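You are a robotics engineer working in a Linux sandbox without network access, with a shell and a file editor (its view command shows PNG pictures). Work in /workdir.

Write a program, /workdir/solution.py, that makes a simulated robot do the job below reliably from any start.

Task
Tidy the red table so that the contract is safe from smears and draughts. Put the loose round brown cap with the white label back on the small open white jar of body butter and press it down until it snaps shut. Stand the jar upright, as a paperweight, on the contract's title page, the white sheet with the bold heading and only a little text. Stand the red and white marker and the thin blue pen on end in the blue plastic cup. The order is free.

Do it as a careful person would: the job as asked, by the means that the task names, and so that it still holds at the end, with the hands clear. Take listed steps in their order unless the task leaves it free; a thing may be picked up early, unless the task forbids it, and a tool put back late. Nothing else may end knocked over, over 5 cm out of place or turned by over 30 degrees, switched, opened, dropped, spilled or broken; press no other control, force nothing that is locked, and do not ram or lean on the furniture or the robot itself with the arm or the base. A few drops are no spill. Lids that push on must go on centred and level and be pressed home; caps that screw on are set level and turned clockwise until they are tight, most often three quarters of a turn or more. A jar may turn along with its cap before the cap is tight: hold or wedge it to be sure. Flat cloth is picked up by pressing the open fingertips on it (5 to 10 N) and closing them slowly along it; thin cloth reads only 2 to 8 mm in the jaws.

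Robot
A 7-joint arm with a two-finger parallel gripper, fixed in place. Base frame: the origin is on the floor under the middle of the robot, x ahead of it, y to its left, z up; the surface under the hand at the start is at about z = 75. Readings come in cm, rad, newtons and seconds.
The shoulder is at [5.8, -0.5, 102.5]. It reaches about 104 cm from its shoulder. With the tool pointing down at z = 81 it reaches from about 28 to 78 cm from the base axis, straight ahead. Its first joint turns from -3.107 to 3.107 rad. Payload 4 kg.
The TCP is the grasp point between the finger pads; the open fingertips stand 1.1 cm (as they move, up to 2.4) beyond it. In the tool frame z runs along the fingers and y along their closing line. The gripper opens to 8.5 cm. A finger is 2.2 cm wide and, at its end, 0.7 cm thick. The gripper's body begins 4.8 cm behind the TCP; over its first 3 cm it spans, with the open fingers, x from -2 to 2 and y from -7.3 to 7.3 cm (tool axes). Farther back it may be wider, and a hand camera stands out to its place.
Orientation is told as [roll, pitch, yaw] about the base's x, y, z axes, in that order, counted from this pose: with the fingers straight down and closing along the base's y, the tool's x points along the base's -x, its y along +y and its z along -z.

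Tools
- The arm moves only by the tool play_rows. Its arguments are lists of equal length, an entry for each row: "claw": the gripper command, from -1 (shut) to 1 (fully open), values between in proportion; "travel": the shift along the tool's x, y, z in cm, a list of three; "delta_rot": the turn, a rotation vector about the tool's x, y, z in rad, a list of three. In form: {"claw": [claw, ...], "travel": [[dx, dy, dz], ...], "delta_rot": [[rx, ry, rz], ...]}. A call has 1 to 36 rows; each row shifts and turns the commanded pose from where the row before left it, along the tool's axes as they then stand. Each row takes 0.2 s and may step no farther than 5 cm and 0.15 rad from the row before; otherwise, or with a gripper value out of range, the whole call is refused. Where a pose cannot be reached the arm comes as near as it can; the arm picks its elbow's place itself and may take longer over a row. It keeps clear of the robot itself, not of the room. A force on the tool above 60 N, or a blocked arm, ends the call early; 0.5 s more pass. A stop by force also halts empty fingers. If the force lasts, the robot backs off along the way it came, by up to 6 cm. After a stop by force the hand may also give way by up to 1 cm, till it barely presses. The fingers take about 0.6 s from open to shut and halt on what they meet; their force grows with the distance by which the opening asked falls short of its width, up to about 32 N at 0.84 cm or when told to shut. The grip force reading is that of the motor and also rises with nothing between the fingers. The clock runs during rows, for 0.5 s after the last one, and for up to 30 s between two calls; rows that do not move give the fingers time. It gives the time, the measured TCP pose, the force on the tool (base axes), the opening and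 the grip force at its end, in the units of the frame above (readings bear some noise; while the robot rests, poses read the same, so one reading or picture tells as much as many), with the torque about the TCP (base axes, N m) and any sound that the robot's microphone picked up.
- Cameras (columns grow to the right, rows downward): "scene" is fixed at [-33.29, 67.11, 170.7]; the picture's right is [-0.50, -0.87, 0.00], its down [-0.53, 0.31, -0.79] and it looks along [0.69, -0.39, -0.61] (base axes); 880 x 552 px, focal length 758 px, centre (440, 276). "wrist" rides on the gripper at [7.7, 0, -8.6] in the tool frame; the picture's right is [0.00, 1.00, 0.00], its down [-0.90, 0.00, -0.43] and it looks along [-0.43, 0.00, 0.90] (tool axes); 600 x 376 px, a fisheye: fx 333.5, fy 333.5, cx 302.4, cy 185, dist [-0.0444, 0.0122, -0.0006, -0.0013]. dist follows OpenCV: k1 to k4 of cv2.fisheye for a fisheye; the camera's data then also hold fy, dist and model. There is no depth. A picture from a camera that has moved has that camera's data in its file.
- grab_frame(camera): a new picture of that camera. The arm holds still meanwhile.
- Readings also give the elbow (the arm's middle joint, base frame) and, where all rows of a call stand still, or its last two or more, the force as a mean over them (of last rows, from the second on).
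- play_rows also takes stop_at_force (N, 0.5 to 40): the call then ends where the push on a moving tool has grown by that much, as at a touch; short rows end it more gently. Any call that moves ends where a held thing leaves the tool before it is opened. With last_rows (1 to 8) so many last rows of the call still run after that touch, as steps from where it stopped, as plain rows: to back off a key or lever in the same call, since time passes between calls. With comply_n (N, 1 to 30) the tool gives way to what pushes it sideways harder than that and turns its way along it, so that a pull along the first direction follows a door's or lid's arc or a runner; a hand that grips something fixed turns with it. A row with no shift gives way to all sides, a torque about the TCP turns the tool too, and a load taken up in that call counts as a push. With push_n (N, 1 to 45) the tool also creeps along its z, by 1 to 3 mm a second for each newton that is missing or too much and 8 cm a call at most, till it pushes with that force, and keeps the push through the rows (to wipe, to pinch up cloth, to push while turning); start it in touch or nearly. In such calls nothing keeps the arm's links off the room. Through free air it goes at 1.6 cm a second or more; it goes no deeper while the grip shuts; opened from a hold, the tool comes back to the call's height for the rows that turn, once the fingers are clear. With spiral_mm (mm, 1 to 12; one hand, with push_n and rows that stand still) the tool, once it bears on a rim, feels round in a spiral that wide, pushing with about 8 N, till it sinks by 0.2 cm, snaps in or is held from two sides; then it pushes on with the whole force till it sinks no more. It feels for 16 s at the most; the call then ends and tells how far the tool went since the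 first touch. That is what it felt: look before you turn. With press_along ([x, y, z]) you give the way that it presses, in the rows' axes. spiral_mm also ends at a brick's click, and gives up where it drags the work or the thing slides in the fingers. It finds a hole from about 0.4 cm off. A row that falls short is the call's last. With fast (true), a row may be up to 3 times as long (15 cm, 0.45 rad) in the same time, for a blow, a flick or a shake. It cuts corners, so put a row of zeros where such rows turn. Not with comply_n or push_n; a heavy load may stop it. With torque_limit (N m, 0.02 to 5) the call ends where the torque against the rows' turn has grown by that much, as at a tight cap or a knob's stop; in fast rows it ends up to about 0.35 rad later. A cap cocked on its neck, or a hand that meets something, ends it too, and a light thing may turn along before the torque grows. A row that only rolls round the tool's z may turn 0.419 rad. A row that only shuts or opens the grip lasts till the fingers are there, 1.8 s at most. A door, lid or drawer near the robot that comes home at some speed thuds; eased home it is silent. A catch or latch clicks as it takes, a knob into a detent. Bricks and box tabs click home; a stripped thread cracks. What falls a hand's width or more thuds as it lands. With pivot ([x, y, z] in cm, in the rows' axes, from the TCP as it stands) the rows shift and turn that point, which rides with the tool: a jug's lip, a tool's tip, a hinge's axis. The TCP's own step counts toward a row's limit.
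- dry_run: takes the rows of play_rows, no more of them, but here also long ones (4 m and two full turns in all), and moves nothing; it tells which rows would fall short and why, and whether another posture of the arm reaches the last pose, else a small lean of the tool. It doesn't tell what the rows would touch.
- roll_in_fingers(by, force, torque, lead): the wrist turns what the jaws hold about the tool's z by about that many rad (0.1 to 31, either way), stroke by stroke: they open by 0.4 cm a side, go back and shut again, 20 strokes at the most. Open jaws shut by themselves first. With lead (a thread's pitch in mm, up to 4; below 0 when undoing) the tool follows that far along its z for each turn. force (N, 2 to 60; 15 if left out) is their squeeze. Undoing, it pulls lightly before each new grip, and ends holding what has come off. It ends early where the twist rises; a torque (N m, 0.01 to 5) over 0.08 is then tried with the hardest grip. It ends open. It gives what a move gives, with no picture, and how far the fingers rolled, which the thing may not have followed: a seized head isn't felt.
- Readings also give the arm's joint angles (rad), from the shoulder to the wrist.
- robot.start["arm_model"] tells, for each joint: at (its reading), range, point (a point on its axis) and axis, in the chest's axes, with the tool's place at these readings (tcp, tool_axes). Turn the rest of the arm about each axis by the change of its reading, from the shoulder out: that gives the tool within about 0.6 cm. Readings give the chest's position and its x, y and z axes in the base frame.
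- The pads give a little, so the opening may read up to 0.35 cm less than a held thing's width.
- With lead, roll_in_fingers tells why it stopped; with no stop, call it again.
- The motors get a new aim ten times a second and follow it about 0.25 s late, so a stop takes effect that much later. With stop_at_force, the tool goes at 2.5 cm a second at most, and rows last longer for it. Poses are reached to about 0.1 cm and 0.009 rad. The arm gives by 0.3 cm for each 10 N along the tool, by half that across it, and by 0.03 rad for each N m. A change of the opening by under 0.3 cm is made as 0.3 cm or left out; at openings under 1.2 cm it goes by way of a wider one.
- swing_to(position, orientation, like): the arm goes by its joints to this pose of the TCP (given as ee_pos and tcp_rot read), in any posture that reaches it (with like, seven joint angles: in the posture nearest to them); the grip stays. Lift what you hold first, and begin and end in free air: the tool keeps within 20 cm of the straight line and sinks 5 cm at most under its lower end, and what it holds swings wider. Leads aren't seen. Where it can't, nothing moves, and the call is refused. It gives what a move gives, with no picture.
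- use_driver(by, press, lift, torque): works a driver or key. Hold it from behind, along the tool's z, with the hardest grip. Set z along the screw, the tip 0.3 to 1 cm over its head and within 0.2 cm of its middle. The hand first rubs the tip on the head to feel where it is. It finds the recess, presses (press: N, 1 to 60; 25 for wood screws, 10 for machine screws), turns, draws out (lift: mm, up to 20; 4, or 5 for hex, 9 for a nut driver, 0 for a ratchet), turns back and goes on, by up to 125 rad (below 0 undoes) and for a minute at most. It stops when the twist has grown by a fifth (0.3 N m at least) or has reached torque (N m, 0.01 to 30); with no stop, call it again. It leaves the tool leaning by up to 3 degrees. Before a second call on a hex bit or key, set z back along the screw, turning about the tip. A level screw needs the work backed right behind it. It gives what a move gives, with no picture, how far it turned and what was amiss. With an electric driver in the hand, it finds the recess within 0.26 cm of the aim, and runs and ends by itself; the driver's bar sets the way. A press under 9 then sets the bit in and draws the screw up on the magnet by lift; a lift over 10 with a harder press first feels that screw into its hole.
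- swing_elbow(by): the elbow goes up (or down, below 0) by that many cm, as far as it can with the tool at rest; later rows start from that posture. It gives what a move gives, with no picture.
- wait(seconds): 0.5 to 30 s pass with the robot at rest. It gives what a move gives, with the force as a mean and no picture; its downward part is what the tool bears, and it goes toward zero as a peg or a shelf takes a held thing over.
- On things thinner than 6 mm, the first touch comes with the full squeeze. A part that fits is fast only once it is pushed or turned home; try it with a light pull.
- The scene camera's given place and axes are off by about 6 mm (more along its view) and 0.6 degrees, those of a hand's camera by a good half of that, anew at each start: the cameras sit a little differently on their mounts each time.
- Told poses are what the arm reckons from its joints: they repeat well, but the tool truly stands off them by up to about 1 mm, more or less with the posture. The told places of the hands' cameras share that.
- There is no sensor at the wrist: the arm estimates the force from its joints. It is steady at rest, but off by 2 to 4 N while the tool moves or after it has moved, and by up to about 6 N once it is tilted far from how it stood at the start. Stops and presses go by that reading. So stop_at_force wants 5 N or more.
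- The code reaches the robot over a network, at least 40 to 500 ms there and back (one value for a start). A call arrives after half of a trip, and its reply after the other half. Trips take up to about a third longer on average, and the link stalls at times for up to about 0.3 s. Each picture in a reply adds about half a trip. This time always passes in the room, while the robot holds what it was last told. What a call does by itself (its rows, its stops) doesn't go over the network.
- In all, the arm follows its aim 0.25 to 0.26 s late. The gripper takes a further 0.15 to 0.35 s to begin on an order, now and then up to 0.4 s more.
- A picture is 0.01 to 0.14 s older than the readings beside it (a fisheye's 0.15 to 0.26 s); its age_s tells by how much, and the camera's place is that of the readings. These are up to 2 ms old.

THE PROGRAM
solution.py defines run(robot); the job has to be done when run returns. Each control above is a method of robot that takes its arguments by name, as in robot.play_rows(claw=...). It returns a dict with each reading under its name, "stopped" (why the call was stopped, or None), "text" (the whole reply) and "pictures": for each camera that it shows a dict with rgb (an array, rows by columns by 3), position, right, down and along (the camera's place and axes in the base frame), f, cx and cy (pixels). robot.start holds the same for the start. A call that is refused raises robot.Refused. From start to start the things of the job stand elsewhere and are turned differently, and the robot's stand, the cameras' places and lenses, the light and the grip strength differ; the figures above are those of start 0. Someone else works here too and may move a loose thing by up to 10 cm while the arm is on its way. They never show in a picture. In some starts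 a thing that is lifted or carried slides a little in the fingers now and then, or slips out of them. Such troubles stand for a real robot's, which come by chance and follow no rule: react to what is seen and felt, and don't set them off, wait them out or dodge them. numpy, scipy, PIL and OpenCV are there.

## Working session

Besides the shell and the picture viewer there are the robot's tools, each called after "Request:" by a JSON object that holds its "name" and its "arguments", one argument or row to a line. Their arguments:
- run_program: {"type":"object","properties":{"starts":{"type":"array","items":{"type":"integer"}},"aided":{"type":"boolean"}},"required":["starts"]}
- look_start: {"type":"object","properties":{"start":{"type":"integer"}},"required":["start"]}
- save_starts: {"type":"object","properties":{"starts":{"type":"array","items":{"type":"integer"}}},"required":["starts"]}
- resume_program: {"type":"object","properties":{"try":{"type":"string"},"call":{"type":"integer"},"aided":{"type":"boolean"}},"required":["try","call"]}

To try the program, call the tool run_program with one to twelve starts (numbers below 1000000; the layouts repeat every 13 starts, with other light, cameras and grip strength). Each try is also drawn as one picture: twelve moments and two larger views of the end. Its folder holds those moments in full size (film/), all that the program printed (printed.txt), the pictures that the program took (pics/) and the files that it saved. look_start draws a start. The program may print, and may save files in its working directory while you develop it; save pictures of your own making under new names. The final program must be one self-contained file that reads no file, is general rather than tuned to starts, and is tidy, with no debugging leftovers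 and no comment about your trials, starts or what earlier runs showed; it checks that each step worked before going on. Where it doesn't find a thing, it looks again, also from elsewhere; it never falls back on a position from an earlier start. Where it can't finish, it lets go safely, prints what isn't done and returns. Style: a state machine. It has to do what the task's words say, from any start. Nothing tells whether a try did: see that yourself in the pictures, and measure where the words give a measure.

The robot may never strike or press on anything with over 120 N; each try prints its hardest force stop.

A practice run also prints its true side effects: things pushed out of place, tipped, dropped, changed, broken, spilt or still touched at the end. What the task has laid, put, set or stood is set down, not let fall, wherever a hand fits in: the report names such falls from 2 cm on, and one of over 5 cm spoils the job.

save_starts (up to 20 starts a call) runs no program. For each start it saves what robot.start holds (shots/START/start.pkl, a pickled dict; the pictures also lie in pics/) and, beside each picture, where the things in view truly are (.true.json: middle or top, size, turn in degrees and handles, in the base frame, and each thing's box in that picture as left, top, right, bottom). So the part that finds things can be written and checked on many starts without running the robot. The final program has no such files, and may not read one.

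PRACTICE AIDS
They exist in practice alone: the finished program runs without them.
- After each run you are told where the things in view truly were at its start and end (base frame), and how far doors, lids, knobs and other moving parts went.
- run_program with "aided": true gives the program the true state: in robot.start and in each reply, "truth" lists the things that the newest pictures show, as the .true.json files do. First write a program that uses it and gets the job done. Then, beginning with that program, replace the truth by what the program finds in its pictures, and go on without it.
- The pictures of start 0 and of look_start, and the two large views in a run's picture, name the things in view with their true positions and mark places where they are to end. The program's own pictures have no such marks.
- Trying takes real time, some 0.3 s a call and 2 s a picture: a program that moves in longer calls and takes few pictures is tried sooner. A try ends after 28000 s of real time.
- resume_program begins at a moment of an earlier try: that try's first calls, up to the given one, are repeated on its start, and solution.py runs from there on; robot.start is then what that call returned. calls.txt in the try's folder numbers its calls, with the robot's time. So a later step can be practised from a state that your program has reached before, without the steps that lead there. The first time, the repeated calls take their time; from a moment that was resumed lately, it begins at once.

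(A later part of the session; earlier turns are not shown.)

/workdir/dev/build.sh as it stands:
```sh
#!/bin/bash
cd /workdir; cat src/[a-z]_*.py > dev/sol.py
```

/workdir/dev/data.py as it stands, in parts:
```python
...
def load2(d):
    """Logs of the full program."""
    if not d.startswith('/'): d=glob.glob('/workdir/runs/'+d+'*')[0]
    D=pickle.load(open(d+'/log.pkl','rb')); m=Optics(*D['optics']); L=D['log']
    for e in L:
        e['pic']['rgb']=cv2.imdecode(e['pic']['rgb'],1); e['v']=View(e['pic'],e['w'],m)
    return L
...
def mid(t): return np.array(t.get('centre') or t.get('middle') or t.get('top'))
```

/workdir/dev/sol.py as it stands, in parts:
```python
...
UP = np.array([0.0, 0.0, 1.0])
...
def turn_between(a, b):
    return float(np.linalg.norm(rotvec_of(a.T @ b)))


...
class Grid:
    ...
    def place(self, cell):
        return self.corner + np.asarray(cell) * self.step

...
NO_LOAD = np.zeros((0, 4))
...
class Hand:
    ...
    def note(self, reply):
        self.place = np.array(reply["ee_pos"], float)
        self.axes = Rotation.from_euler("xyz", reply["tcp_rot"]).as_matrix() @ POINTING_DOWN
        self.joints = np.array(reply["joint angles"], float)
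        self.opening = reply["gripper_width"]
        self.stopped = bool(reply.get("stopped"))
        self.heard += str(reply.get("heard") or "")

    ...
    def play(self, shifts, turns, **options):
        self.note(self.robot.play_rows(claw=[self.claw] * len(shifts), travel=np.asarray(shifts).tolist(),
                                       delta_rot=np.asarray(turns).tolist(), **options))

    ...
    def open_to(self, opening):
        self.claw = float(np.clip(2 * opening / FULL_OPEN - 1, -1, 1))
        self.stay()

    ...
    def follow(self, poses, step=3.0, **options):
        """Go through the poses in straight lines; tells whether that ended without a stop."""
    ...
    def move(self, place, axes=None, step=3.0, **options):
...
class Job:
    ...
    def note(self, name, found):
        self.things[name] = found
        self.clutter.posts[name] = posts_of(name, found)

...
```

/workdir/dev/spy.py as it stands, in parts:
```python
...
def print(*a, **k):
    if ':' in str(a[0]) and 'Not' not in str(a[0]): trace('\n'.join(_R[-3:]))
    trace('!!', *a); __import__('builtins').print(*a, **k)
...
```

```bash
cd /workdir/dev; cat > t1.py <<'E'
from data import *
L=load2('017_start11')
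last=None
for e in L:
    if e['n']<195 or e['n']>370: continue
    t=e['truth']; c=t['plastic cup']; m=t['marker pen']
    s=(tuple(np.round(mid(c),2)),c.get('yaw'),c.get('tilt'))
    if s!=last or e['tag'] in('entry','stand_pen'): print(e['n'],e['tag'],'cup',s,'fresh' if 'plastic cup' in e['fresh'] else '', 'marker',mid(m),m.get('tilt'),'ee',e['ee'],e['rot'])
    last=s
print({k:v for k,v in L[-1]['truth']['plastic cup'].items()})
print([ (k,mid(v)) for k,v in L[-1]['truth'].items()])
E
python3 t1.py; sed -n '203,220p' ../runs/017_start11/calls.txt; grep -n "call 2[01]" ../runs/017_start11/trace.txt; cat ../runs/017_start11/printed.txt | tail -5
```

```text
197 take_pen cup ((np.float64(85.5), np.float64(24.3), np.float64(78.8)), -130.0, 0) fresh marker [69.6 -4.3 75.9] 0 ee [67.52, -0.83, 80.87] [0.002, -0.299, -0.964]
206 stand_pen cup ((np.float64(85.5), np.float64(24.3), np.float64(78.8)), -130.0, 0) fresh marker [72.5 24.4 94.5] 42 ee [74.39, 24.31, 98.9] [-0.004, 0.44, -3.142]
208 entry cup ((np.float64(85.5), np.float64(24.3), np.float64(78.8)), -130.0, 0) fresh marker [86.6 25.3 89.8] 83 ee [85.52, 25.94, 94.63] [0.286, 1.143, -2.874]
219 survey cup ((np.float64(87.7), np.float64(26.3), np.float64(78.8)), -157.0, 1)  marker [89.3 27.1 81.8] 63 ee [39.64, -26.24, 110.94] [0.0, 0.443, 2.477]
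329 stand_pen cup ((np.float64(87.7), np.float64(26.3), np.float64(78.8)), -157.0, 1) fresh marker [89.3 27.1 81.8] 63 ee [76.84, 23.27, 98.92] [-0.004, 0.442, -2.882]
331 entry cup ((np.float64(87.7), np.float64(26.3), np.float64(78.8)), -157.0, 1) fresh marker [89.3 27.1 81.8] 63 ee [87.91, 24.11, 96.75] [-0.269, 1.147, -3.131]
343 survey cup ((np.float64(87.3), np.float64(26.2), np.float64(78.8)), -158.0, 1)  marker [88.5 27.6 81.8] 66 ee [39.67, -26.24, 110.89] [-0.001, 0.438, 2.482]
{'name': 'plastic cup', 'centre': [87.3, 26.2, 78.8], 'size': [7.2, 7.0, 7.5], 'yaw': -158.0, 'tilt': 1, 'foot_top_z': [75.0, 82.6]}
[('body butter jar', array([66. , 53.8, 77.5])), ('title contract sheet', array([65.2, 53.5, 75.1])), ('marker pen', array([88.5, 27.6, 81.8])), ('cup blue', array([87.3, 26.3, 75.9])), ('pen', array([90.1, 24.8, 83.1])), ('jar cap', array([66. , 53.8, 79.9])), ('plain toilet roll', array([ 87. , -19.5,  79.9])), ('roll wrapper turntable', array([ 84. , -54. ,  80.7])), ('wrapped toilet roll', array([100. ,  19. ,  79.9])), ('plastic cup', array([87.3, 26.2, 78.8])), ('mirror', array([50.8, 36.8, 76.1])), ('middle contract sheet', array([65.6, 53.7, 75.1])), ('last contract sheet', array([66.2, 54. , 75. ])), ('tissue strip', array([91.9, 31.6, 75. ])), ('rucksack', array([88.5, 80.6, 96.7])), ('roll wrapper crank', array([ 79.6, -72.5,  92.3]))]
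203 403.2 s play_rows
204 411.3 s swing_to
205 412.7 s wait
206 413.0 s grab_frame
207 415.9 s play_rows
208 416.2 s grab_frame
209 420.3 s play_rows
210 421.9 s play_rows
211 424.6 s play_rows
212 426.4 s play_rows
213 428.3 s play_rows
214 429.8 s play_rows
215 431.9 s play_rows
216 435.1 s swing_to
217 438.4 s swing_to
218 439.8 s wait
219 440.1 s grab_frame
220 443.1 s swing_to
23:   call 210 421.9 play_rows [85.8, 26.35, 87.29] w 1.68 F [1.0, 3.1, 1.0] in row 4: the force on the tool changed by as much a None 
TAKE_PEN: there is no room or reach to take the pen
TAKE_PEN: there is no room or reach to take the pen
Not done: the marker does not stand in the cup
Not done: the pen does not stand in the cup
end 616 1146.8 cpu 134
```

```bash
cd /workdir; bash dev/build.sh; cat dev/sol.py > solution.py; cat >> solution.py <<'E'

class H2(Hand):
    def __init__(s, robot):
        s.robot=robot; s.claw=-1.0; s.heard=''; s.load,s.load_width=NO_LOAD,None; s.note(robot.wait(seconds=0.5))
def run(robot):
    np.set_printoptions(precision=2, suppress=True)
    h=H2(robot)
    def show(tag):
        r=robot.grab_frame(camera='wrist'); T={t['name']:t for t in r['truth']}
        print(tag,h.place,h.opening,[(k,T[k]['centre'],T[k]['yaw'],T[k]['tilt']) for k in ('plastic cup','marker pen') if k in T])
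    show('touch')
    h.open_to(2.08); show('open1'); h.open_to(3.2); show('open2')
    h.move(h.place-5*h.axes[:,2],step=1.0); show('back')
    h.move(h.place+8*UP); show('up')
E
```

```text
(no output)
```

Request:
{"name": "resume_program", "arguments": {
  "try": "017_start11",
  "call": 210,
  "aided": true
}}

```text
start 11: the program ran to its end; ended at 433 s after 10 calls; force stops 0; side effects: none; picture: runs/018_start11/film.png
truly, at the start (base frame, cm): body butter jar middle [68.9, 14.6, 77.5], turned -45.0 degrees; title contract sheet middle [65.2, 53.5, 75.1], its own corners [[62.9, 35.5, 75.1], [81.4, 45.3, 75.1], [67.5, 71.5, 75.1], [49.0, 61.7, 75.0]], 100% lying open; marker pen middle [80.3, -8.3, 75.9], turned 7.0 degrees; cup blue top [85.5, 24.3, 75.9], turned -130.0 degrees; pen middle [51.3, -32.7, 75.4], turned -83.0 degrees; jar cap middle [52.0, -1.0, 75.5], turned 0.0 degrees; plain toilet roll middle [75.0, -19.0, 79.9], turned -150.0 degrees
truly, at the end (base frame, cm): body butter jar middle [66.0, 53.8, 77.5], turned -15.0 degrees; title contract sheet middle [65.2, 53.5, 75.1], its own corners [[62.9, 35.5, 75.1], [81.4, 45.3, 75.1], [67.5, 71.5, 75.1], [49.0, 61.7, 75.0]], 100% lying open; marker pen middle [89.2, 27.1, 81.8], turned -143.0 degrees; cup blue top [87.7, 26.2, 75.9], turned -157.0 degrees; pen middle [51.3, -32.7, 75.4], turned -83.0 degrees; plastic cup middle [87.7, 26.2, 78.8], turned -157.0 degrees; tissue strip middle [91.9, 31.6, 75.0], its own corners [[77.1, 26.2, 75.0], [107.1, 27.2, 75.0], [106.8, 37.0, 75.0], [76.8, 36.0, 75.0]], 100% lying open; wrapped toilet roll middle [100.0, 19.0, 79.9], turned -40.0 degrees; wrapped toilet roll middle [88.0, 5.0, 79.9], turned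 -15.0 degrees; wrapped toilet roll middle [100.0, 7.0, 79.9], turned -65.0 degrees; jar cap middle [66.0, 53.8, 79.9], turned 44.0 degrees; last contract sheet middle [66.2, 54.0, 75.0], its own corners [[65.5, 35.8, 75.0], [83.1, 47.3, 75.0], [66.9, 72.2, 75.0], [49.3, 60.7, 75.0]], 100% lying open; middle contract sheet middle [65.6, 53.7, 75.1], its own corners [[62.0, 35.9, 75.1], [81.2, 44.4, 75.1], [69.1, 71.5, 75.0], [50.0, 63.0, 75.0]], 100% lying open; mirror middle [50.8, 36.8, 76.1], turned 22.0 degrees; wrapped toilet roll middle [100.0, -5.0, 79.9], turned -90.0 degrees
truly, parts that move: roll wrapper turntable turns from 0 (shut) to 360 (open) degrees: 0 at the start, 0 to 0 on the way, 0 at the end
touch [85.79 26.29 87.26] 1.68 [('plastic cup', [87.5, 26.1, 78.8], -158.0, 1), ('marker pen', [86.9, 25.7, 82.8], -131.0, 84)]
open1 [85.8  26.3  87.29] 2.06 [('plastic cup', [87.7, 26.2, 78.8], -157.0, 1), ('marker pen', [89.2, 27.1, 81.8], -143.0, 65)]
open2 [85.8  26.29 87.28] 3.18 [('plastic cup', [87.7, 26.2, 78.8], -157.0, 1), ('marker pen', [89.2, 27.1, 81.8], -143.0, 65)]
back [81.23 26.5  89.32] 3.15 [('plastic cup', [87.7, 26.2, 78.8], -157.0, 1), ('marker pen', [89.2, 27.1, 81.8], -143.0, 65)]
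up [81.26 26.51 97.23] 3.15 [('plastic cup', [87.7, 26.2, 78.8], -157.0, 1), ('marker pen', [89.2, 27.1, 81.8], -143.0, 65)]
```

```bash
cd /workdir; cat dev/sol.py > solution.py; cat >> solution.py <<'E'

class H2(Hand):
    def __init__(s, robot):
        s.robot=robot; s.claw=-1.0; s.heard=''; s.load,s.load_width=NO_LOAD,None; s.note(robot.wait(seconds=0.5))
def run(robot):
    np.set_printoptions(precision=2, suppress=True)
    h=H2(robot)
    def show(tag):
        r=robot.grab_frame(camera='wrist'); T={t['name']:t for t in r['truth']}
        print(tag,h.place,h.opening,[(k,T[k]['centre'],T[k]['yaw'],T[k]['tilt']) for k in ('plastic cup','marker pen') if k in T])
    show('entry'); a=h.place.copy(); b=np.array([85.8,26.35,87.29])
    for s in np.linspace(0,1,9)[1:]:
        h.follow([(a+(b-a)*s,h.axes)],0.5,stop_at_force=8); show('%.2f'%s)
E
```

```text
(no output)
```

Request:
{"name": "resume_program", "arguments": {
  "try": "017_start11",
  "call": 208,
  "aided": true
}}

```text
start 11: the program ran to its end; ended at 433 s after 18 calls; force stops 0; side effects: marker table is still touched; picture: runs/019_start11/film.png
truly, at the start (base frame, cm): body butter jar middle [68.9, 14.6, 77.5], turned -45.0 degrees; title contract sheet middle [65.2, 53.5, 75.1], its own corners [[62.9, 35.5, 75.1], [81.4, 45.3, 75.1], [67.5, 71.5, 75.1], [49.0, 61.7, 75.0]], 100% lying open; marker pen middle [80.3, -8.3, 75.9], turned 7.0 degrees; cup blue top [85.5, 24.3, 75.9], turned -130.0 degrees; pen middle [51.3, -32.7, 75.4], turned -83.0 degrees; jar cap middle [52.0, -1.0, 75.5], turned 0.0 degrees; plain toilet roll middle [75.0, -19.0, 79.9], turned -150.0 degrees
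truly, at the end (base frame, cm): body butter jar middle [66.0, 53.8, 77.5], turned -15.0 degrees; title contract sheet middle [65.2, 53.5, 75.1], its own corners [[62.9, 35.5, 75.1], [81.4, 45.3, 75.1], [67.5, 71.5, 75.1], [49.0, 61.7, 75.0]], 100% lying open; marker pen middle [86.9, 25.7, 82.7], turned -135.0 degrees; cup blue top [85.5, 24.4, 75.9], turned -130.0 degrees; pen middle [51.3, -32.7, 75.4], turned -83.0 degrees; plastic cup middle [85.5, 24.4, 78.8], turned -130.0 degrees; tissue strip middle [92.0, 31.5, 75.0], its own corners [[77.2, 26.1, 75.0], [107.2, 27.1, 75.0], [106.8, 36.9, 75.0], [76.8, 35.9, 75.0]], 100% lying open; wrapped toilet roll middle [100.0, 19.0, 79.9], turned -40.0 degrees; wrapped toilet roll middle [88.0, 5.0, 79.9], turned -15.0 degrees; wrapped toilet roll middle [100.0, 7.0, 79.9], turned -65.0 degrees; jar cap middle [66.0, 53.8, 79.9], turned 44.0 degrees; wrapped toilet roll middle [100.0, -5.0, 79.9], turned -90.0 degrees; last contract sheet middle [66.2, 54.0, 75.0], its own corners [[65.5, 35.8, 75.0], [83.1, 47.3, 75.0], [66.9, 72.2, 75.0], [49.3, 60.7, 75.0]], 100% lying open; middle contract sheet middle [65.6, 53.7, 75.1], its own corners [[62.0, 35.9, 75.1], [81.2, 44.4, 75.1], [69.1, 71.5, 75.0], [50.0, 63.0, 75.0]], 100% lying open; mirror middle [50.8, 36.8, 76.1], turned 22.0 degrees
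truly, parts that move: roll wrapper turntable turns from 0 (shut) to 360 (open) degrees: 0 at the start, 0 to 0 on the way, 0 at the end
entry [85.51 25.92 94.62] 1.68 [('plastic cup', [85.5, 24.3, 78.8], -130.0, 0), ('marker pen', [86.6, 25.3, 89.8], -136.0, 83)]
0.12 [85.53 26.02 93.72] 1.68 [('plastic cup', [85.5, 24.3, 78.8], -130.0, 0), ('marker pen', [86.6, 25.4, 88.9], -136.0, 83)]
0.25 [85.55 26.01 92.74] 1.68 [('plastic cup', [85.5, 24.3, 78.8], -130.0, 0), ('marker pen', [86.6, 25.4, 88.0], -136.0, 83)]
0.38 [85.65 26.1  91.9 ] 1.68 [('plastic cup', [85.5, 24.3, 78.8], -130.0, 0), ('marker pen', [86.7, 25.5, 87.1], -136.0, 83)]
0.50 [85.67 26.04 90.96] 1.68 [('plastic cup', [85.5, 24.3, 78.8], -130.0, 0), ('marker pen', [86.7, 25.4, 86.2], -136.0, 83)]
0.62 [85.68 26.32 90.02] 1.68 [('plastic cup', [85.5, 24.3, 78.8], -130.0, 0), ('marker pen', [86.8, 25.6, 85.2], -136.0, 83)]
0.75 [85.73 26.24 89.14] 1.68 [('plastic cup', [85.5, 24.3, 78.8], -130.0, 0), ('marker pen', [86.8, 25.6, 84.3], -136.0, 83)]
0.88 [85.76 26.23 88.24] 1.68 [('plastic cup', [85.5, 24.3, 78.8], -130.0, 0), ('marker pen', [86.8, 25.6, 83.4], -136.0, 83)]
1.00 [85.83 26.36 87.42] 1.68 [('plastic cup', [85.5, 24.4, 78.8], -130.0, 0), ('marker pen', [86.9, 25.7, 82.7], -135.0, 83)]
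```

```bash
cd /workdir; cat dev/sol.py > solution.py; cat >> solution.py <<'E'

class H2(Hand):
    def __init__(s, robot):
        s.robot=robot; s.claw=-1.0; s.heard=''; s.load,s.load_width=NO_LOAD,None; s.note(robot.wait(seconds=0.5))
def run(robot):
    np.set_printoptions(precision=2, suppress=True)
    h=H2(robot)
    def show(tag):
        F=robot.wait(seconds=0.5)['wrist_force']
        r=robot.grab_frame(camera='wrist'); T={t['name']:t for t in r['truth']}
        print(tag,h.place,F,[(T[k]['centre'],T[k]['yaw'],T[k]['tilt']) for k in ('plastic cup','marker pen') if k in T])
    show('entry'); a=h.place.copy()
    for s in np.arange(1,7)*0.1:
        h.follow([(a-s*UP,h.axes)],0.5); show('%.2f'%s)
E
```

```text
(no output)
```

Request:
{"name": "resume_program", "arguments": {
  "try": "017_start11",
  "call": 209,
  "aided": true
}}

```text
start 11: the program ran to its end; ended at 442 s after 21 calls; force stops 0; side effects: cup blue was pushed out of place; marker table is still touched; picture: runs/020_start11/film.png
truly, at the start (base frame, cm): body butter jar middle [68.9, 14.6, 77.5], turned -45.0 degrees; title contract sheet middle [65.2, 53.5, 75.1], its own corners [[62.9, 35.5, 75.1], [81.4, 45.3, 75.1], [67.5, 71.5, 75.1], [49.0, 61.7, 75.0]], 100% lying open; marker pen middle [80.3, -8.3, 75.9], turned 7.0 degrees; cup blue top [85.5, 24.3, 75.9], turned -130.0 degrees; pen middle [51.3, -32.7, 75.4], turned -83.0 degrees; jar cap middle [52.0, -1.0, 75.5], turned 0.0 degrees; plain toilet roll middle [75.0, -19.0, 79.9], turned -150.0 degrees
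truly, at the end (base frame, cm): body butter jar middle [66.0, 53.8, 77.5], turned -15.0 degrees; title contract sheet middle [65.2, 53.5, 75.1], its own corners [[62.9, 35.5, 75.1], [81.4, 45.3, 75.1], [67.5, 71.5, 75.1], [49.0, 61.7, 75.0]], 100% lying open; marker pen middle [86.6, 25.6, 82.6], turned -141.0 degrees; cup blue top [87.1, 25.8, 75.9], turned -166.0 degrees; pen middle [51.3, -32.7, 75.4], turned -83.0 degrees; plastic cup middle [87.0, 25.8, 78.8], turned -166.0 degrees; tissue strip middle [91.9, 31.5, 75.0], its own corners [[77.1, 26.2, 75.0], [107.0, 26.9, 75.0], [106.8, 36.7, 75.0], [76.8, 36.0, 75.0]], 100% lying open; wrapped toilet roll middle [100.0, 19.0, 79.9], turned -40.0 degrees; wrapped toilet roll middle [88.0, 5.0, 79.9], turned -15.0 degrees; wrapped toilet roll middle [100.0, 7.0, 79.9], turned -65.0 degrees; jar cap middle [66.0, 53.8, 79.9], turned 44.0 degrees; wrapped toilet roll middle [100.0, -5.0, 79.9], turned -90.0 degrees; last contract sheet middle [66.2, 54.0, 75.0], its own corners [[65.5, 35.8, 75.0], [83.1, 47.3, 75.0], [66.9, 72.2, 75.0], [49.3, 60.7, 75.0]], 100% lying open; middle contract sheet middle [65.6, 53.7, 75.1], its own corners [[62.0, 35.9, 75.1], [81.2, 44.4, 75.1], [69.1, 71.5, 75.0], [50.0, 63.0, 75.0]], 100% lying open; mirror middle [50.8, 36.8, 76.1], turned 22.0 degrees
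entry [85.83 26.25 87.78] [1.8, 2.1, 0.8] [([87.1, 25.8, 78.8], -166.0, 1), ([86.5, 25.6, 82.7], -142.0, 81)]
0.10 [85.81 26.29 87.66] [2.5, 2.2, 2.2] [([87.1, 25.8, 78.8], -166.0, 0), ([86.5, 25.6, 82.6], -141.0, 81)]
0.20 [85.78 26.29 87.65] [2.6, 2.3, 3.3] [([87.1, 25.8, 78.8], -166.0, 1), ([86.5, 25.6, 82.7], -141.0, 81)]
0.30 [85.82 26.27 87.65] [1.6, 2.1, 5.1] [([87.1, 25.8, 78.8], -166.0, 1), ([86.6, 25.6, 82.6], -142.0, 81)]
0.40 [85.9  26.25 87.62] [1.3, 2.3, 6.9] [([87.1, 25.8, 78.8], -166.0, 0), ([86.6, 25.6, 82.6], -142.0, 81)]
0.50 [85.87 26.25 87.6 ] [1.6, 1.6, 10.4] [([87.1, 25.8, 78.8], -166.0, 0), ([86.6, 25.6, 82.6], -141.0, 81)]
0.60 [85.9  26.29 87.58] [2.3, 1.7, 14.7] [([87.0, 25.8, 78.8], -166.0, 0), ([86.6, 25.6, 82.6], -141.0, 81)]
```

```bash
cd /workdir; cat > solution.py <<'E'
def run(robot):
    print(robot.start['text'][:900]); print(robot.start.get('stopped'))
    r=robot.grab_frame(camera='wrist'); r=robot.grab_frame(camera='scene')
E
sed -n 18,26p runs/017_start11/trace.txt | cut -c1-220
```

```text
stock 189 366.5 page 1.16 [66.65 53.7 ] | cup 0.86 [85.75 24.35] | shut jar 1.11 [66.04 53.68] | marker 1.13 [69.78 -4.29] | pen 1.05 [ 51.41 -32.79] -> TAKE_PEN marker
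   call 199 397.3 play_rows [67.55, -0.83, 77.77] w 3.74 F [-0.6, 0.6, 0.8] in row 5: the force on the tool changed by as much a None 
   set_down 0.33
  grasp 201 marker w 1.68 g 20.6 z 77.83 lean 0.30 anchor [-9.77 -0.    5.04] az 125 tilt 0.00 
   held 0.95 [-0.03  0.    0.06] 
   call 210 421.9 play_rows [85.8, 26.35, 87.29] w 1.68 F [1.0, 3.1, 1.0] in row 4: the force on the tool changed by as much a None 
   set_down 0.54
stock 240 470.8 page 1.16 [66.8 53.7] | cup 0.64 [86.35 23.98] | shut jar 1.11 [66.04 53.68] | pen 1.04 [ 51.48 -32.72] -> SEARCH marker
stock 264 514.6 page 1.16 [65.9 54.4] | cup 0.78 [87.78 26.22] | shut jar 1.12 [66.11 53.75] | pen 1.08 [ 51.34 -32.93] -> SEARCH marker
```

Request:
{"name": "resume_program", "arguments": {
  "try": "017_start11",
  "call": 209,
  "aided": true
}}

```text
start 11: the program ran to its end; ended at 421 s after 2 calls; force stops 0; side effects: cup blue was pushed out of place; marker table is still touched; marker table does not stay where it was left; picture: runs/021_start11/film.png
truly, at the start (base frame, cm): body butter jar middle [68.9, 14.6, 77.5], turned -45.0 degrees; title contract sheet middle [65.2, 53.5, 75.1], its own corners [[62.9, 35.5, 75.1], [81.4, 45.3, 75.1], [67.5, 71.5, 75.1], [49.0, 61.7, 75.0]], 100% lying open; marker pen middle [80.3, -8.3, 75.9], turned 7.0 degrees; cup blue top [85.5, 24.3, 75.9], turned -130.0 degrees; pen middle [51.3, -32.7, 75.4], turned -83.0 degrees; jar cap middle [52.0, -1.0, 75.5], turned 0.0 degrees; plain toilet roll middle [75.0, -19.0, 79.9], turned -150.0 degrees
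truly, at the end (base frame, cm): body butter jar middle [66.0, 53.8, 77.5], turned -15.0 degrees; title contract sheet middle [65.2, 53.5, 75.1], its own corners [[62.9, 35.5, 75.1], [81.4, 45.3, 75.1], [67.5, 71.5, 75.1], [49.0, 61.7, 75.0]], 100% lying open; marker pen middle [86.9, 25.6, 82.9], turned -132.0 degrees; cup blue top [86.8, 25.0, 75.9], turned -152.0 degrees; pen middle [51.3, -32.7, 75.4], turned -83.0 degrees; plastic cup middle [86.8, 25.0, 78.8], turned -152.0 degrees; tissue strip middle [91.9, 31.6, 75.0], its own corners [[77.1, 26.2, 75.0], [107.1, 27.1, 75.0], [106.8, 36.9, 75.0], [76.8, 35.9, 75.0]], 100% lying open; wrapped toilet roll middle [100.0, 19.0, 79.9], turned -40.0 degrees; wrapped toilet roll middle [88.0, 5.0, 79.9], turned -15.0 degrees; wrapped toilet roll middle [100.0, 7.0, 79.9], turned -65.0 degrees; jar cap middle [66.0, 53.8, 79.9], turned 44.0 degrees; wrapped toilet roll middle [100.0, -5.0, 79.9], turned -90.0 degrees; last contract sheet middle [66.2, 54.0, 75.0], its own corners [[65.5, 35.8, 75.0], [83.1, 47.3, 75.0], [66.9, 72.2, 75.0], [49.3, 60.7, 75.0]], 100% lying open; middle contract sheet middle [65.6, 53.7, 75.1], its own corners [[62.0, 35.9, 75.1], [81.2, 44.4, 75.1], [69.1, 71.5, 75.0], [50.0, 63.0, 75.0]], 100% lying open; mirror middle [50.8, 36.8, 76.1], turned 22.0 degrees
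clock: 420.3
ee_pos: [85.85, 26.21, 87.52]
tcp_rot: [0.29, 1.145, -2.873]
wrist_force: [2.3, 2.8, 2.5]
moment: [-0.4, 0.56, -0.31]
gripper_width: 1.68
grasp_force: 21.1
joint angles: [0.967, 1.292, 1.028, 1.344, 0.264, -0.145, -1.211]
elbow: [29.73, 33.01, 113.6]
joints allow a turn about the tool's z of: [5.76, -6.283]
chest position: [0.02, 0.01, 102.49]
chest axes: [[1.0, 0.0, 0.0], [0.0, 1.0, 0.0001], [0.0, -0.0001, 1.0]]
None
```

```bash
cd /workdir; cat dev/sol.py > solution.py; cat >> solution.py <<'E'

class H2(Hand):
    def __init__(s, robot):
        s.robot=robot; s.claw=-1.0; s.heard=''; s.load,s.load_width=NO_LOAD,None; s.note(robot.wait(seconds=0.5))
def run(robot):
    np.set_printoptions(precision=2, suppress=True)
    h=H2(robot)
    print(h.place,h.joints); a=h.place.copy(); b=np.array([85.8,26.35,87.6]); A=h.axes
    for s in np.linspace(0,1,11)[1:]:
        h.follow([(a+(b-a)*s,A)],0.4,stop_at_force=8); print(h.place,h.joints,'%.3f'%turn_between(A,h.axes))
    r=robot.grab_frame(camera='wrist'); print([(t['centre'],t['yaw']) for t in r['truth'] if t['name']=='plastic cup'])
E
```

```text
(no output)
```

Request:
{"name": "resume_program", "arguments": {
  "try": "017_start11",
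  "call": 208,
  "aided": true
}}

```text
start 11: the program ran to its end; ended at 431 s after 12 calls; force stops 0; side effects: marker table is still touched; picture: runs/022_start11/film.png
truly, at the start (base frame, cm): body butter jar middle [68.9, 14.6, 77.5], turned -45.0 degrees; title contract sheet middle [65.2, 53.5, 75.1], its own corners [[62.9, 35.5, 75.1], [81.4, 45.3, 75.1], [67.5, 71.5, 75.1], [49.0, 61.7, 75.0]], 100% lying open; marker pen middle [80.3, -8.3, 75.9], turned 7.0 degrees; cup blue top [85.5, 24.3, 75.9], turned -130.0 degrees; pen middle [51.3, -32.7, 75.4], turned -83.0 degrees; jar cap middle [52.0, -1.0, 75.5], turned 0.0 degrees; plain toilet roll middle [75.0, -19.0, 79.9], turned -150.0 degrees
truly, at the end (base frame, cm): body butter jar middle [66.0, 53.8, 77.5], turned -15.0 degrees; title contract sheet middle [65.2, 53.5, 75.1], its own corners [[62.9, 35.5, 75.1], [81.4, 45.3, 75.1], [67.5, 71.5, 75.1], [49.0, 61.7, 75.0]], 100% lying open; marker pen middle [86.9, 25.7, 82.8], turned -135.0 degrees; cup blue top [85.5, 24.3, 75.9], turned -130.0 degrees; pen middle [51.3, -32.7, 75.4], turned -83.0 degrees; plastic cup middle [85.5, 24.3, 78.8], turned -130.0 degrees; tissue strip middle [92.0, 31.5, 75.0], its own corners [[77.2, 26.1, 75.0], [107.2, 27.1, 75.0], [106.8, 36.9, 75.0], [76.8, 35.9, 75.0]], 100% lying open; wrapped toilet roll middle [100.0, 19.0, 79.9], turned -40.0 degrees; wrapped toilet roll middle [88.0, 5.0, 79.9], turned -15.0 degrees; wrapped toilet roll middle [100.0, 7.0, 79.9], turned -65.0 degrees; jar cap middle [66.0, 53.8, 79.9], turned 44.0 degrees; wrapped toilet roll middle [100.0, -5.0, 79.9], turned -90.0 degrees; last contract sheet middle [66.2, 54.0, 75.0], its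 own corners [[65.5, 35.8, 75.0], [83.1, 47.3, 75.0], [66.9, 72.2, 75.0], [49.3, 60.7, 75.0]], 100% lying open; middle contract sheet middle [65.6, 53.7, 75.1], its own corners [[62.0, 35.9, 75.1], [81.2, 44.4, 75.1], [69.1, 71.5, 75.0], [50.0, 63.0, 75.0]], 100% lying open; mirror middle [50.8, 36.8, 76.1], turned 22.0 degrees
[85.51 25.92 94.65] [ 0.94  1.11  0.95  1.36  0.39 -0.07 -1.17]
[85.5  25.91 93.94] [ 0.95  1.13  0.96  1.36  0.38 -0.08 -1.17] 0.000
[85.63 26.11 93.2 ] [ 0.95  1.15  0.97  1.35  0.37 -0.09 -1.18] 0.003
[85.54 26.   92.57] [ 0.95  1.17  0.98  1.36  0.36 -0.1  -1.18] 0.002
[85.63 26.11 91.84] [ 0.95  1.18  0.98  1.36  0.34 -0.1  -1.19] 0.002
[85.7  26.1  91.14] [ 0.96  1.2   0.99  1.35  0.33 -0.1  -1.19] 0.005
[85.63 26.2  90.43] [ 0.96  1.22  1.    1.36  0.32 -0.12 -1.19] 0.002
[85.74 26.2  89.68] [ 0.96  1.24  1.    1.35  0.3  -0.13 -1.2 ] 0.002
[85.75 26.34 88.99] [ 0.96  1.25  1.01  1.35  0.29 -0.13 -1.2 ] 0.002
[85.75 26.27 88.34] [ 0.97  1.28  1.03  1.35  0.27 -0.13 -1.21] 0.007
[85.83 26.33 87.61] [ 0.97  1.29  1.03  1.34  0.26 -0.13 -1.22] 0.007
[([85.5, 24.3, 78.8], -130.0)]
```

```bash
cd /workdir; cat dev/sol.py > solution.py; cat >> solution.py <<'E'

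class H2(Hand):
    def __init__(s, robot):
        s.robot=robot; s.claw=-1.0; s.heard=''; s.load,s.load_width=NO_LOAD,None; s.note(robot.wait(seconds=0.5))
def run(robot):
    np.set_printoptions(precision=2, suppress=True)
    h=H2(robot)
    def show(tag):
        F=robot.wait(seconds=0.5)['wrist_force']
        r=robot.grab_frame(camera='wrist'); T={t['name']:t for t in r['truth']}
        print(tag,h.place,F,[(T[k]['centre'],T[k]['yaw'],T[k]['tilt']) for k in ('plastic cup','marker pen') if k in T])
    h.follow([(np.array([85.8,26.35,87.9]),h.axes)],0.5,stop_at_force=8); show('fast')
    for s in np.arange(1,11)*0.1:
        h.play([-0.1*UP@h.axes],[[0,0,0]]); show('%.2f'%s)
E
```

```text
(no output)
```

Request:
{"name": "resume_program", "arguments": {
  "try": "017_start11",
  "call": 208,
  "aided": true
}}

```text
start 11: the program ran to its end; ended at 453 s after 34 calls; force stops 0; side effects: marker table is still touched; picture: runs/023_start11/film.png
truly, at the start (base frame, cm): body butter jar middle [68.9, 14.6, 77.5], turned -45.0 degrees; title contract sheet middle [65.2, 53.5, 75.1], its own corners [[62.9, 35.5, 75.1], [81.4, 45.3, 75.1], [67.5, 71.5, 75.1], [49.0, 61.7, 75.0]], 100% lying open; marker pen middle [80.3, -8.3, 75.9], turned 7.0 degrees; cup blue top [85.5, 24.3, 75.9], turned -130.0 degrees; pen middle [51.3, -32.7, 75.4], turned -83.0 degrees; jar cap middle [52.0, -1.0, 75.5], turned 0.0 degrees; plain toilet roll middle [75.0, -19.0, 79.9], turned -150.0 degrees
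truly, at the end (base frame, cm): body butter jar middle [66.0, 53.8, 77.5], turned -15.0 degrees; title contract sheet middle [65.2, 53.5, 75.1], its own corners [[62.9, 35.5, 75.1], [81.4, 45.3, 75.1], [67.5, 71.5, 75.1], [49.0, 61.7, 75.0]], 100% lying open; marker pen middle [86.9, 25.8, 82.6], turned -134.0 degrees; cup blue top [85.5, 24.3, 75.9], turned -130.0 degrees; pen middle [51.3, -32.7, 75.4], turned -83.0 degrees; plastic cup middle [85.5, 24.3, 78.8], turned -130.0 degrees; tissue strip middle [92.0, 31.5, 75.0], its own corners [[77.2, 26.1, 75.0], [107.2, 27.1, 75.0], [106.8, 36.9, 75.0], [76.8, 35.9, 75.0]], 100% lying open; wrapped toilet roll middle [100.0, 19.0, 79.9], turned -40.0 degrees; wrapped toilet roll middle [88.0, 5.0, 79.9], turned -15.0 degrees; wrapped toilet roll middle [100.0, 7.0, 79.9], turned -65.0 degrees; jar cap middle [66.0, 53.8, 79.9], turned 44.0 degrees; wrapped toilet roll middle [100.0, -5.0, 79.9], turned -90.0 degrees; last contract sheet middle [66.2, 54.0, 75.0], its own corners [[65.5, 35.8, 75.0], [83.1, 47.3, 75.0], [66.9, 72.2, 75.0], [49.3, 60.7, 75.0]], 100% lying open; middle contract sheet middle [65.6, 53.7, 75.1], its own corners [[62.0, 35.9, 75.1], [81.2, 44.4, 75.1], [69.1, 71.5, 75.0], [50.0, 63.0, 75.0]], 100% lying open; mirror middle [50.8, 36.8, 76.1], turned 22.0 degrees
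fast [85.74 26.38 87.79] [1.6, 1.0, 0.8] [([85.5, 24.3, 78.8], -130.0, 0), ([86.8, 25.8, 83.1], -136.0, 83)]
0.10 [85.75 26.38 87.7 ] [1.6, 1.1, 1.3] [([85.5, 24.3, 78.8], -130.0, 0), ([86.8, 25.8, 82.9], -136.0, 83)]
0.20 [85.77 26.4  87.6 ] [1.6, 1.5, 1.2] [([85.5, 24.3, 78.8], -130.0, 0), ([86.8, 25.8, 82.8], -136.0, 83)]
0.30 [85.78 26.39 87.51] [1.6, 1.2, 1.0] [([85.5, 24.3, 78.8], -130.0, 0), ([86.8, 25.8, 82.7], -136.0, 83)]
0.40 [85.79 26.38 87.46] [1.8, 1.5, 1.6] [([85.5, 24.3, 78.8], -130.0, 1), ([86.8, 25.7, 82.7], -136.0, 83)]
0.50 [85.76 26.4  87.43] [1.7, 1.6, 3.5] [([85.5, 24.3, 78.8], -130.0, 0), ([86.8, 25.7, 82.7], -135.0, 83)]
0.60 [85.74 26.4  87.41] [1.5, 1.5, 4.6] [([85.5, 24.3, 78.8], -131.0, 0), ([86.8, 25.8, 82.7], -135.0, 83)]
0.70 [85.76 26.41 87.41] [1.6, 1.5, 5.5] [([85.5, 24.3, 78.8], -131.0, 0), ([86.8, 25.8, 82.7], -135.0, 83)]
0.80 [85.77 26.42 87.41] [1.3, 1.3, 6.5] [([85.5, 24.3, 78.8], -131.0, 0), ([86.9, 25.8, 82.6], -135.0, 83)]
0.90 [85.8  26.44 87.4 ] [1.2, 1.3, 7.6] [([85.5, 24.3, 78.8], -131.0, 0), ([86.9, 25.8, 82.6], -135.0, 83)]
1.00 [85.8  26.42 87.4 ] [1.5, 1.4, 8.4] [([85.5, 24.3, 78.8], -130.0, 0), ([86.9, 25.8, 82.6], -134.0, 83)]
```

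```bash
cd /workdir/runs; for d in 017_start{1,2,4,9,11,12}; do echo == $d; grep -E "set_down|changed|grasp" $d/trace.txt | sed -E 's/ +call [0-9]+ [0-9.]+ play_rows \[[-0-9.]+, [-0-9.]+, ([0-9.]+)\] w ([0-9.]+) F \[[-0-9.]+, [-0-9.]+, ([-0-9.]+)\] in row ([0-9]+).*/(z\1 w\2 F\3 r\4)/; s/ +set_down/ =/; s/ +grasp [0-9]+ ([a-z]+).*/ G\1|/' | tr -d '\n'; echo; done
```

```text
== 017_start1
 Gcap|(z81.45 w7.2 F2.6 r11) = 0.21 Gjar|(z80.04 w7.11 F2.3 r12) = 0.05(z77.54 w3.75 F3.5 r8) = 0.08 Gmarker|(z87.4 w1.68 F1.9 r6) = 0.34(z77.61 w2.8 F2.6 r7) = 0.10 Gpen|(z89.08 w0.76 F2.9 r7) = 0.18
== 017_start2
 Gcap|(z81.15 w7.2 F0.7 r12) = -0.06 Gjar|(z80.03 w7.16 F0.8 r12) = -0.08(z77.3 w3.76 F0.4 r9) = 0.03 Gmarker|(z77.44 w1.64 F0.2 r10) = 0.18(z77.46 w3.76 F1.5 r8) = 0.05 Gmarker|(z86.94 w1.68 F0.2 r8) = 0.32(z77.59 w2.84 F0.5 r8) = 0.08 Gpen|(z77.62 w2.88 F0.3 r8) = 0.10 Gpen|(z90.15 w0.76 F0.2 r9) = 0.12
== 017_start4
 Gcap|(z81.15 w7.16 F1.4 r12) = -0.03 Gjar|(z80.03 w7.16 F-0.7 r10) = 0.03(z77.47 w3.76 F1.0 r9) = 0.03 Gmarker|(z77.82 w3.76 F-0.3 r9) = 0.05(z77.84 w2.36 F-0.6 r5) = 0.31 Gmarker|(z87.38 w1.68 F0.6 r7) = 0.27(z77.56 w2.84 F0.3 r7) = 0.05 Gpen|(z77.58 w2.88 F0.2 r6) = 0.07 Gpen|(z87.71 w0.72 F-1.0 r8) = 0.08
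== 017_start9
 Gcap|(z81.19 w7.17 F1.2 r11) = -0.04 Gjar|(z80.08 w7.1 F2.2 r11) = 0.02(z77.77 w3.74 F2.6 r8) = 0.05(z77.79 w2.34 F3.2 r6) = 0.32 Gmarker|(z85.79 w1.68 F5.0 r7) = 0.27(z77.38 w2.87 F2.0 r9) = 0.04 Gpen|(z77.44 w0.73 F1.2 r10) = 0.10(z77.64 w2.87 F3.0 r8) = 0.12 Gpen|(z89.2 w0.73 F2.1 r8) = 0.12
== 017_start11
 Gcap|(z81.3 w7.21 F2.5 r11) = 0.05 Gjar|(z80.2 w7.17 F2.2 r11) = 0.17(z78.36 w3.74 F1.5 r5) = 0.37(z78.28 w2.34 F1.5 r7) = 0.18 Gmarker|(z78.24 w1.68 F1.5 r10) = 0.06(z77.77 w3.74 F0.8 r5) = 0.33 Gmarker|(z87.29 w1.68 F1.0 r4) = 0.54(z77.82 w2.83 F1.5 r6) = 0.31 Gpen|(z93.66 w0.77 F1.9 r10)(z89.2 w0.77 F0.7 r9) = 0.33
== 017_start12
 Gcap|(z81.58 w7.21 F0.1 r6) = 0.37 Gjar|(z80.08 w7.13 F-0.1 r11) = 0.02(z77.49 w3.83 F0.7 r8) = 0.05 Gmarker|(z77.5 w3.83 F-0.2 r8) = 0.06 Gmarker|(z86.75 w1.67 F2.2 r7) = 0.18(z77.6 w2.81 F-0.3 r5) = 0.09 Gpen|(z77.5 w2.89 F0.9 r7) = 0.02 Gpen|(z77.59 w2.83 F-0.2 r8) = 0.08 Gpen|(z87.97 w0.73 F0.7 r7) = 0.27
```

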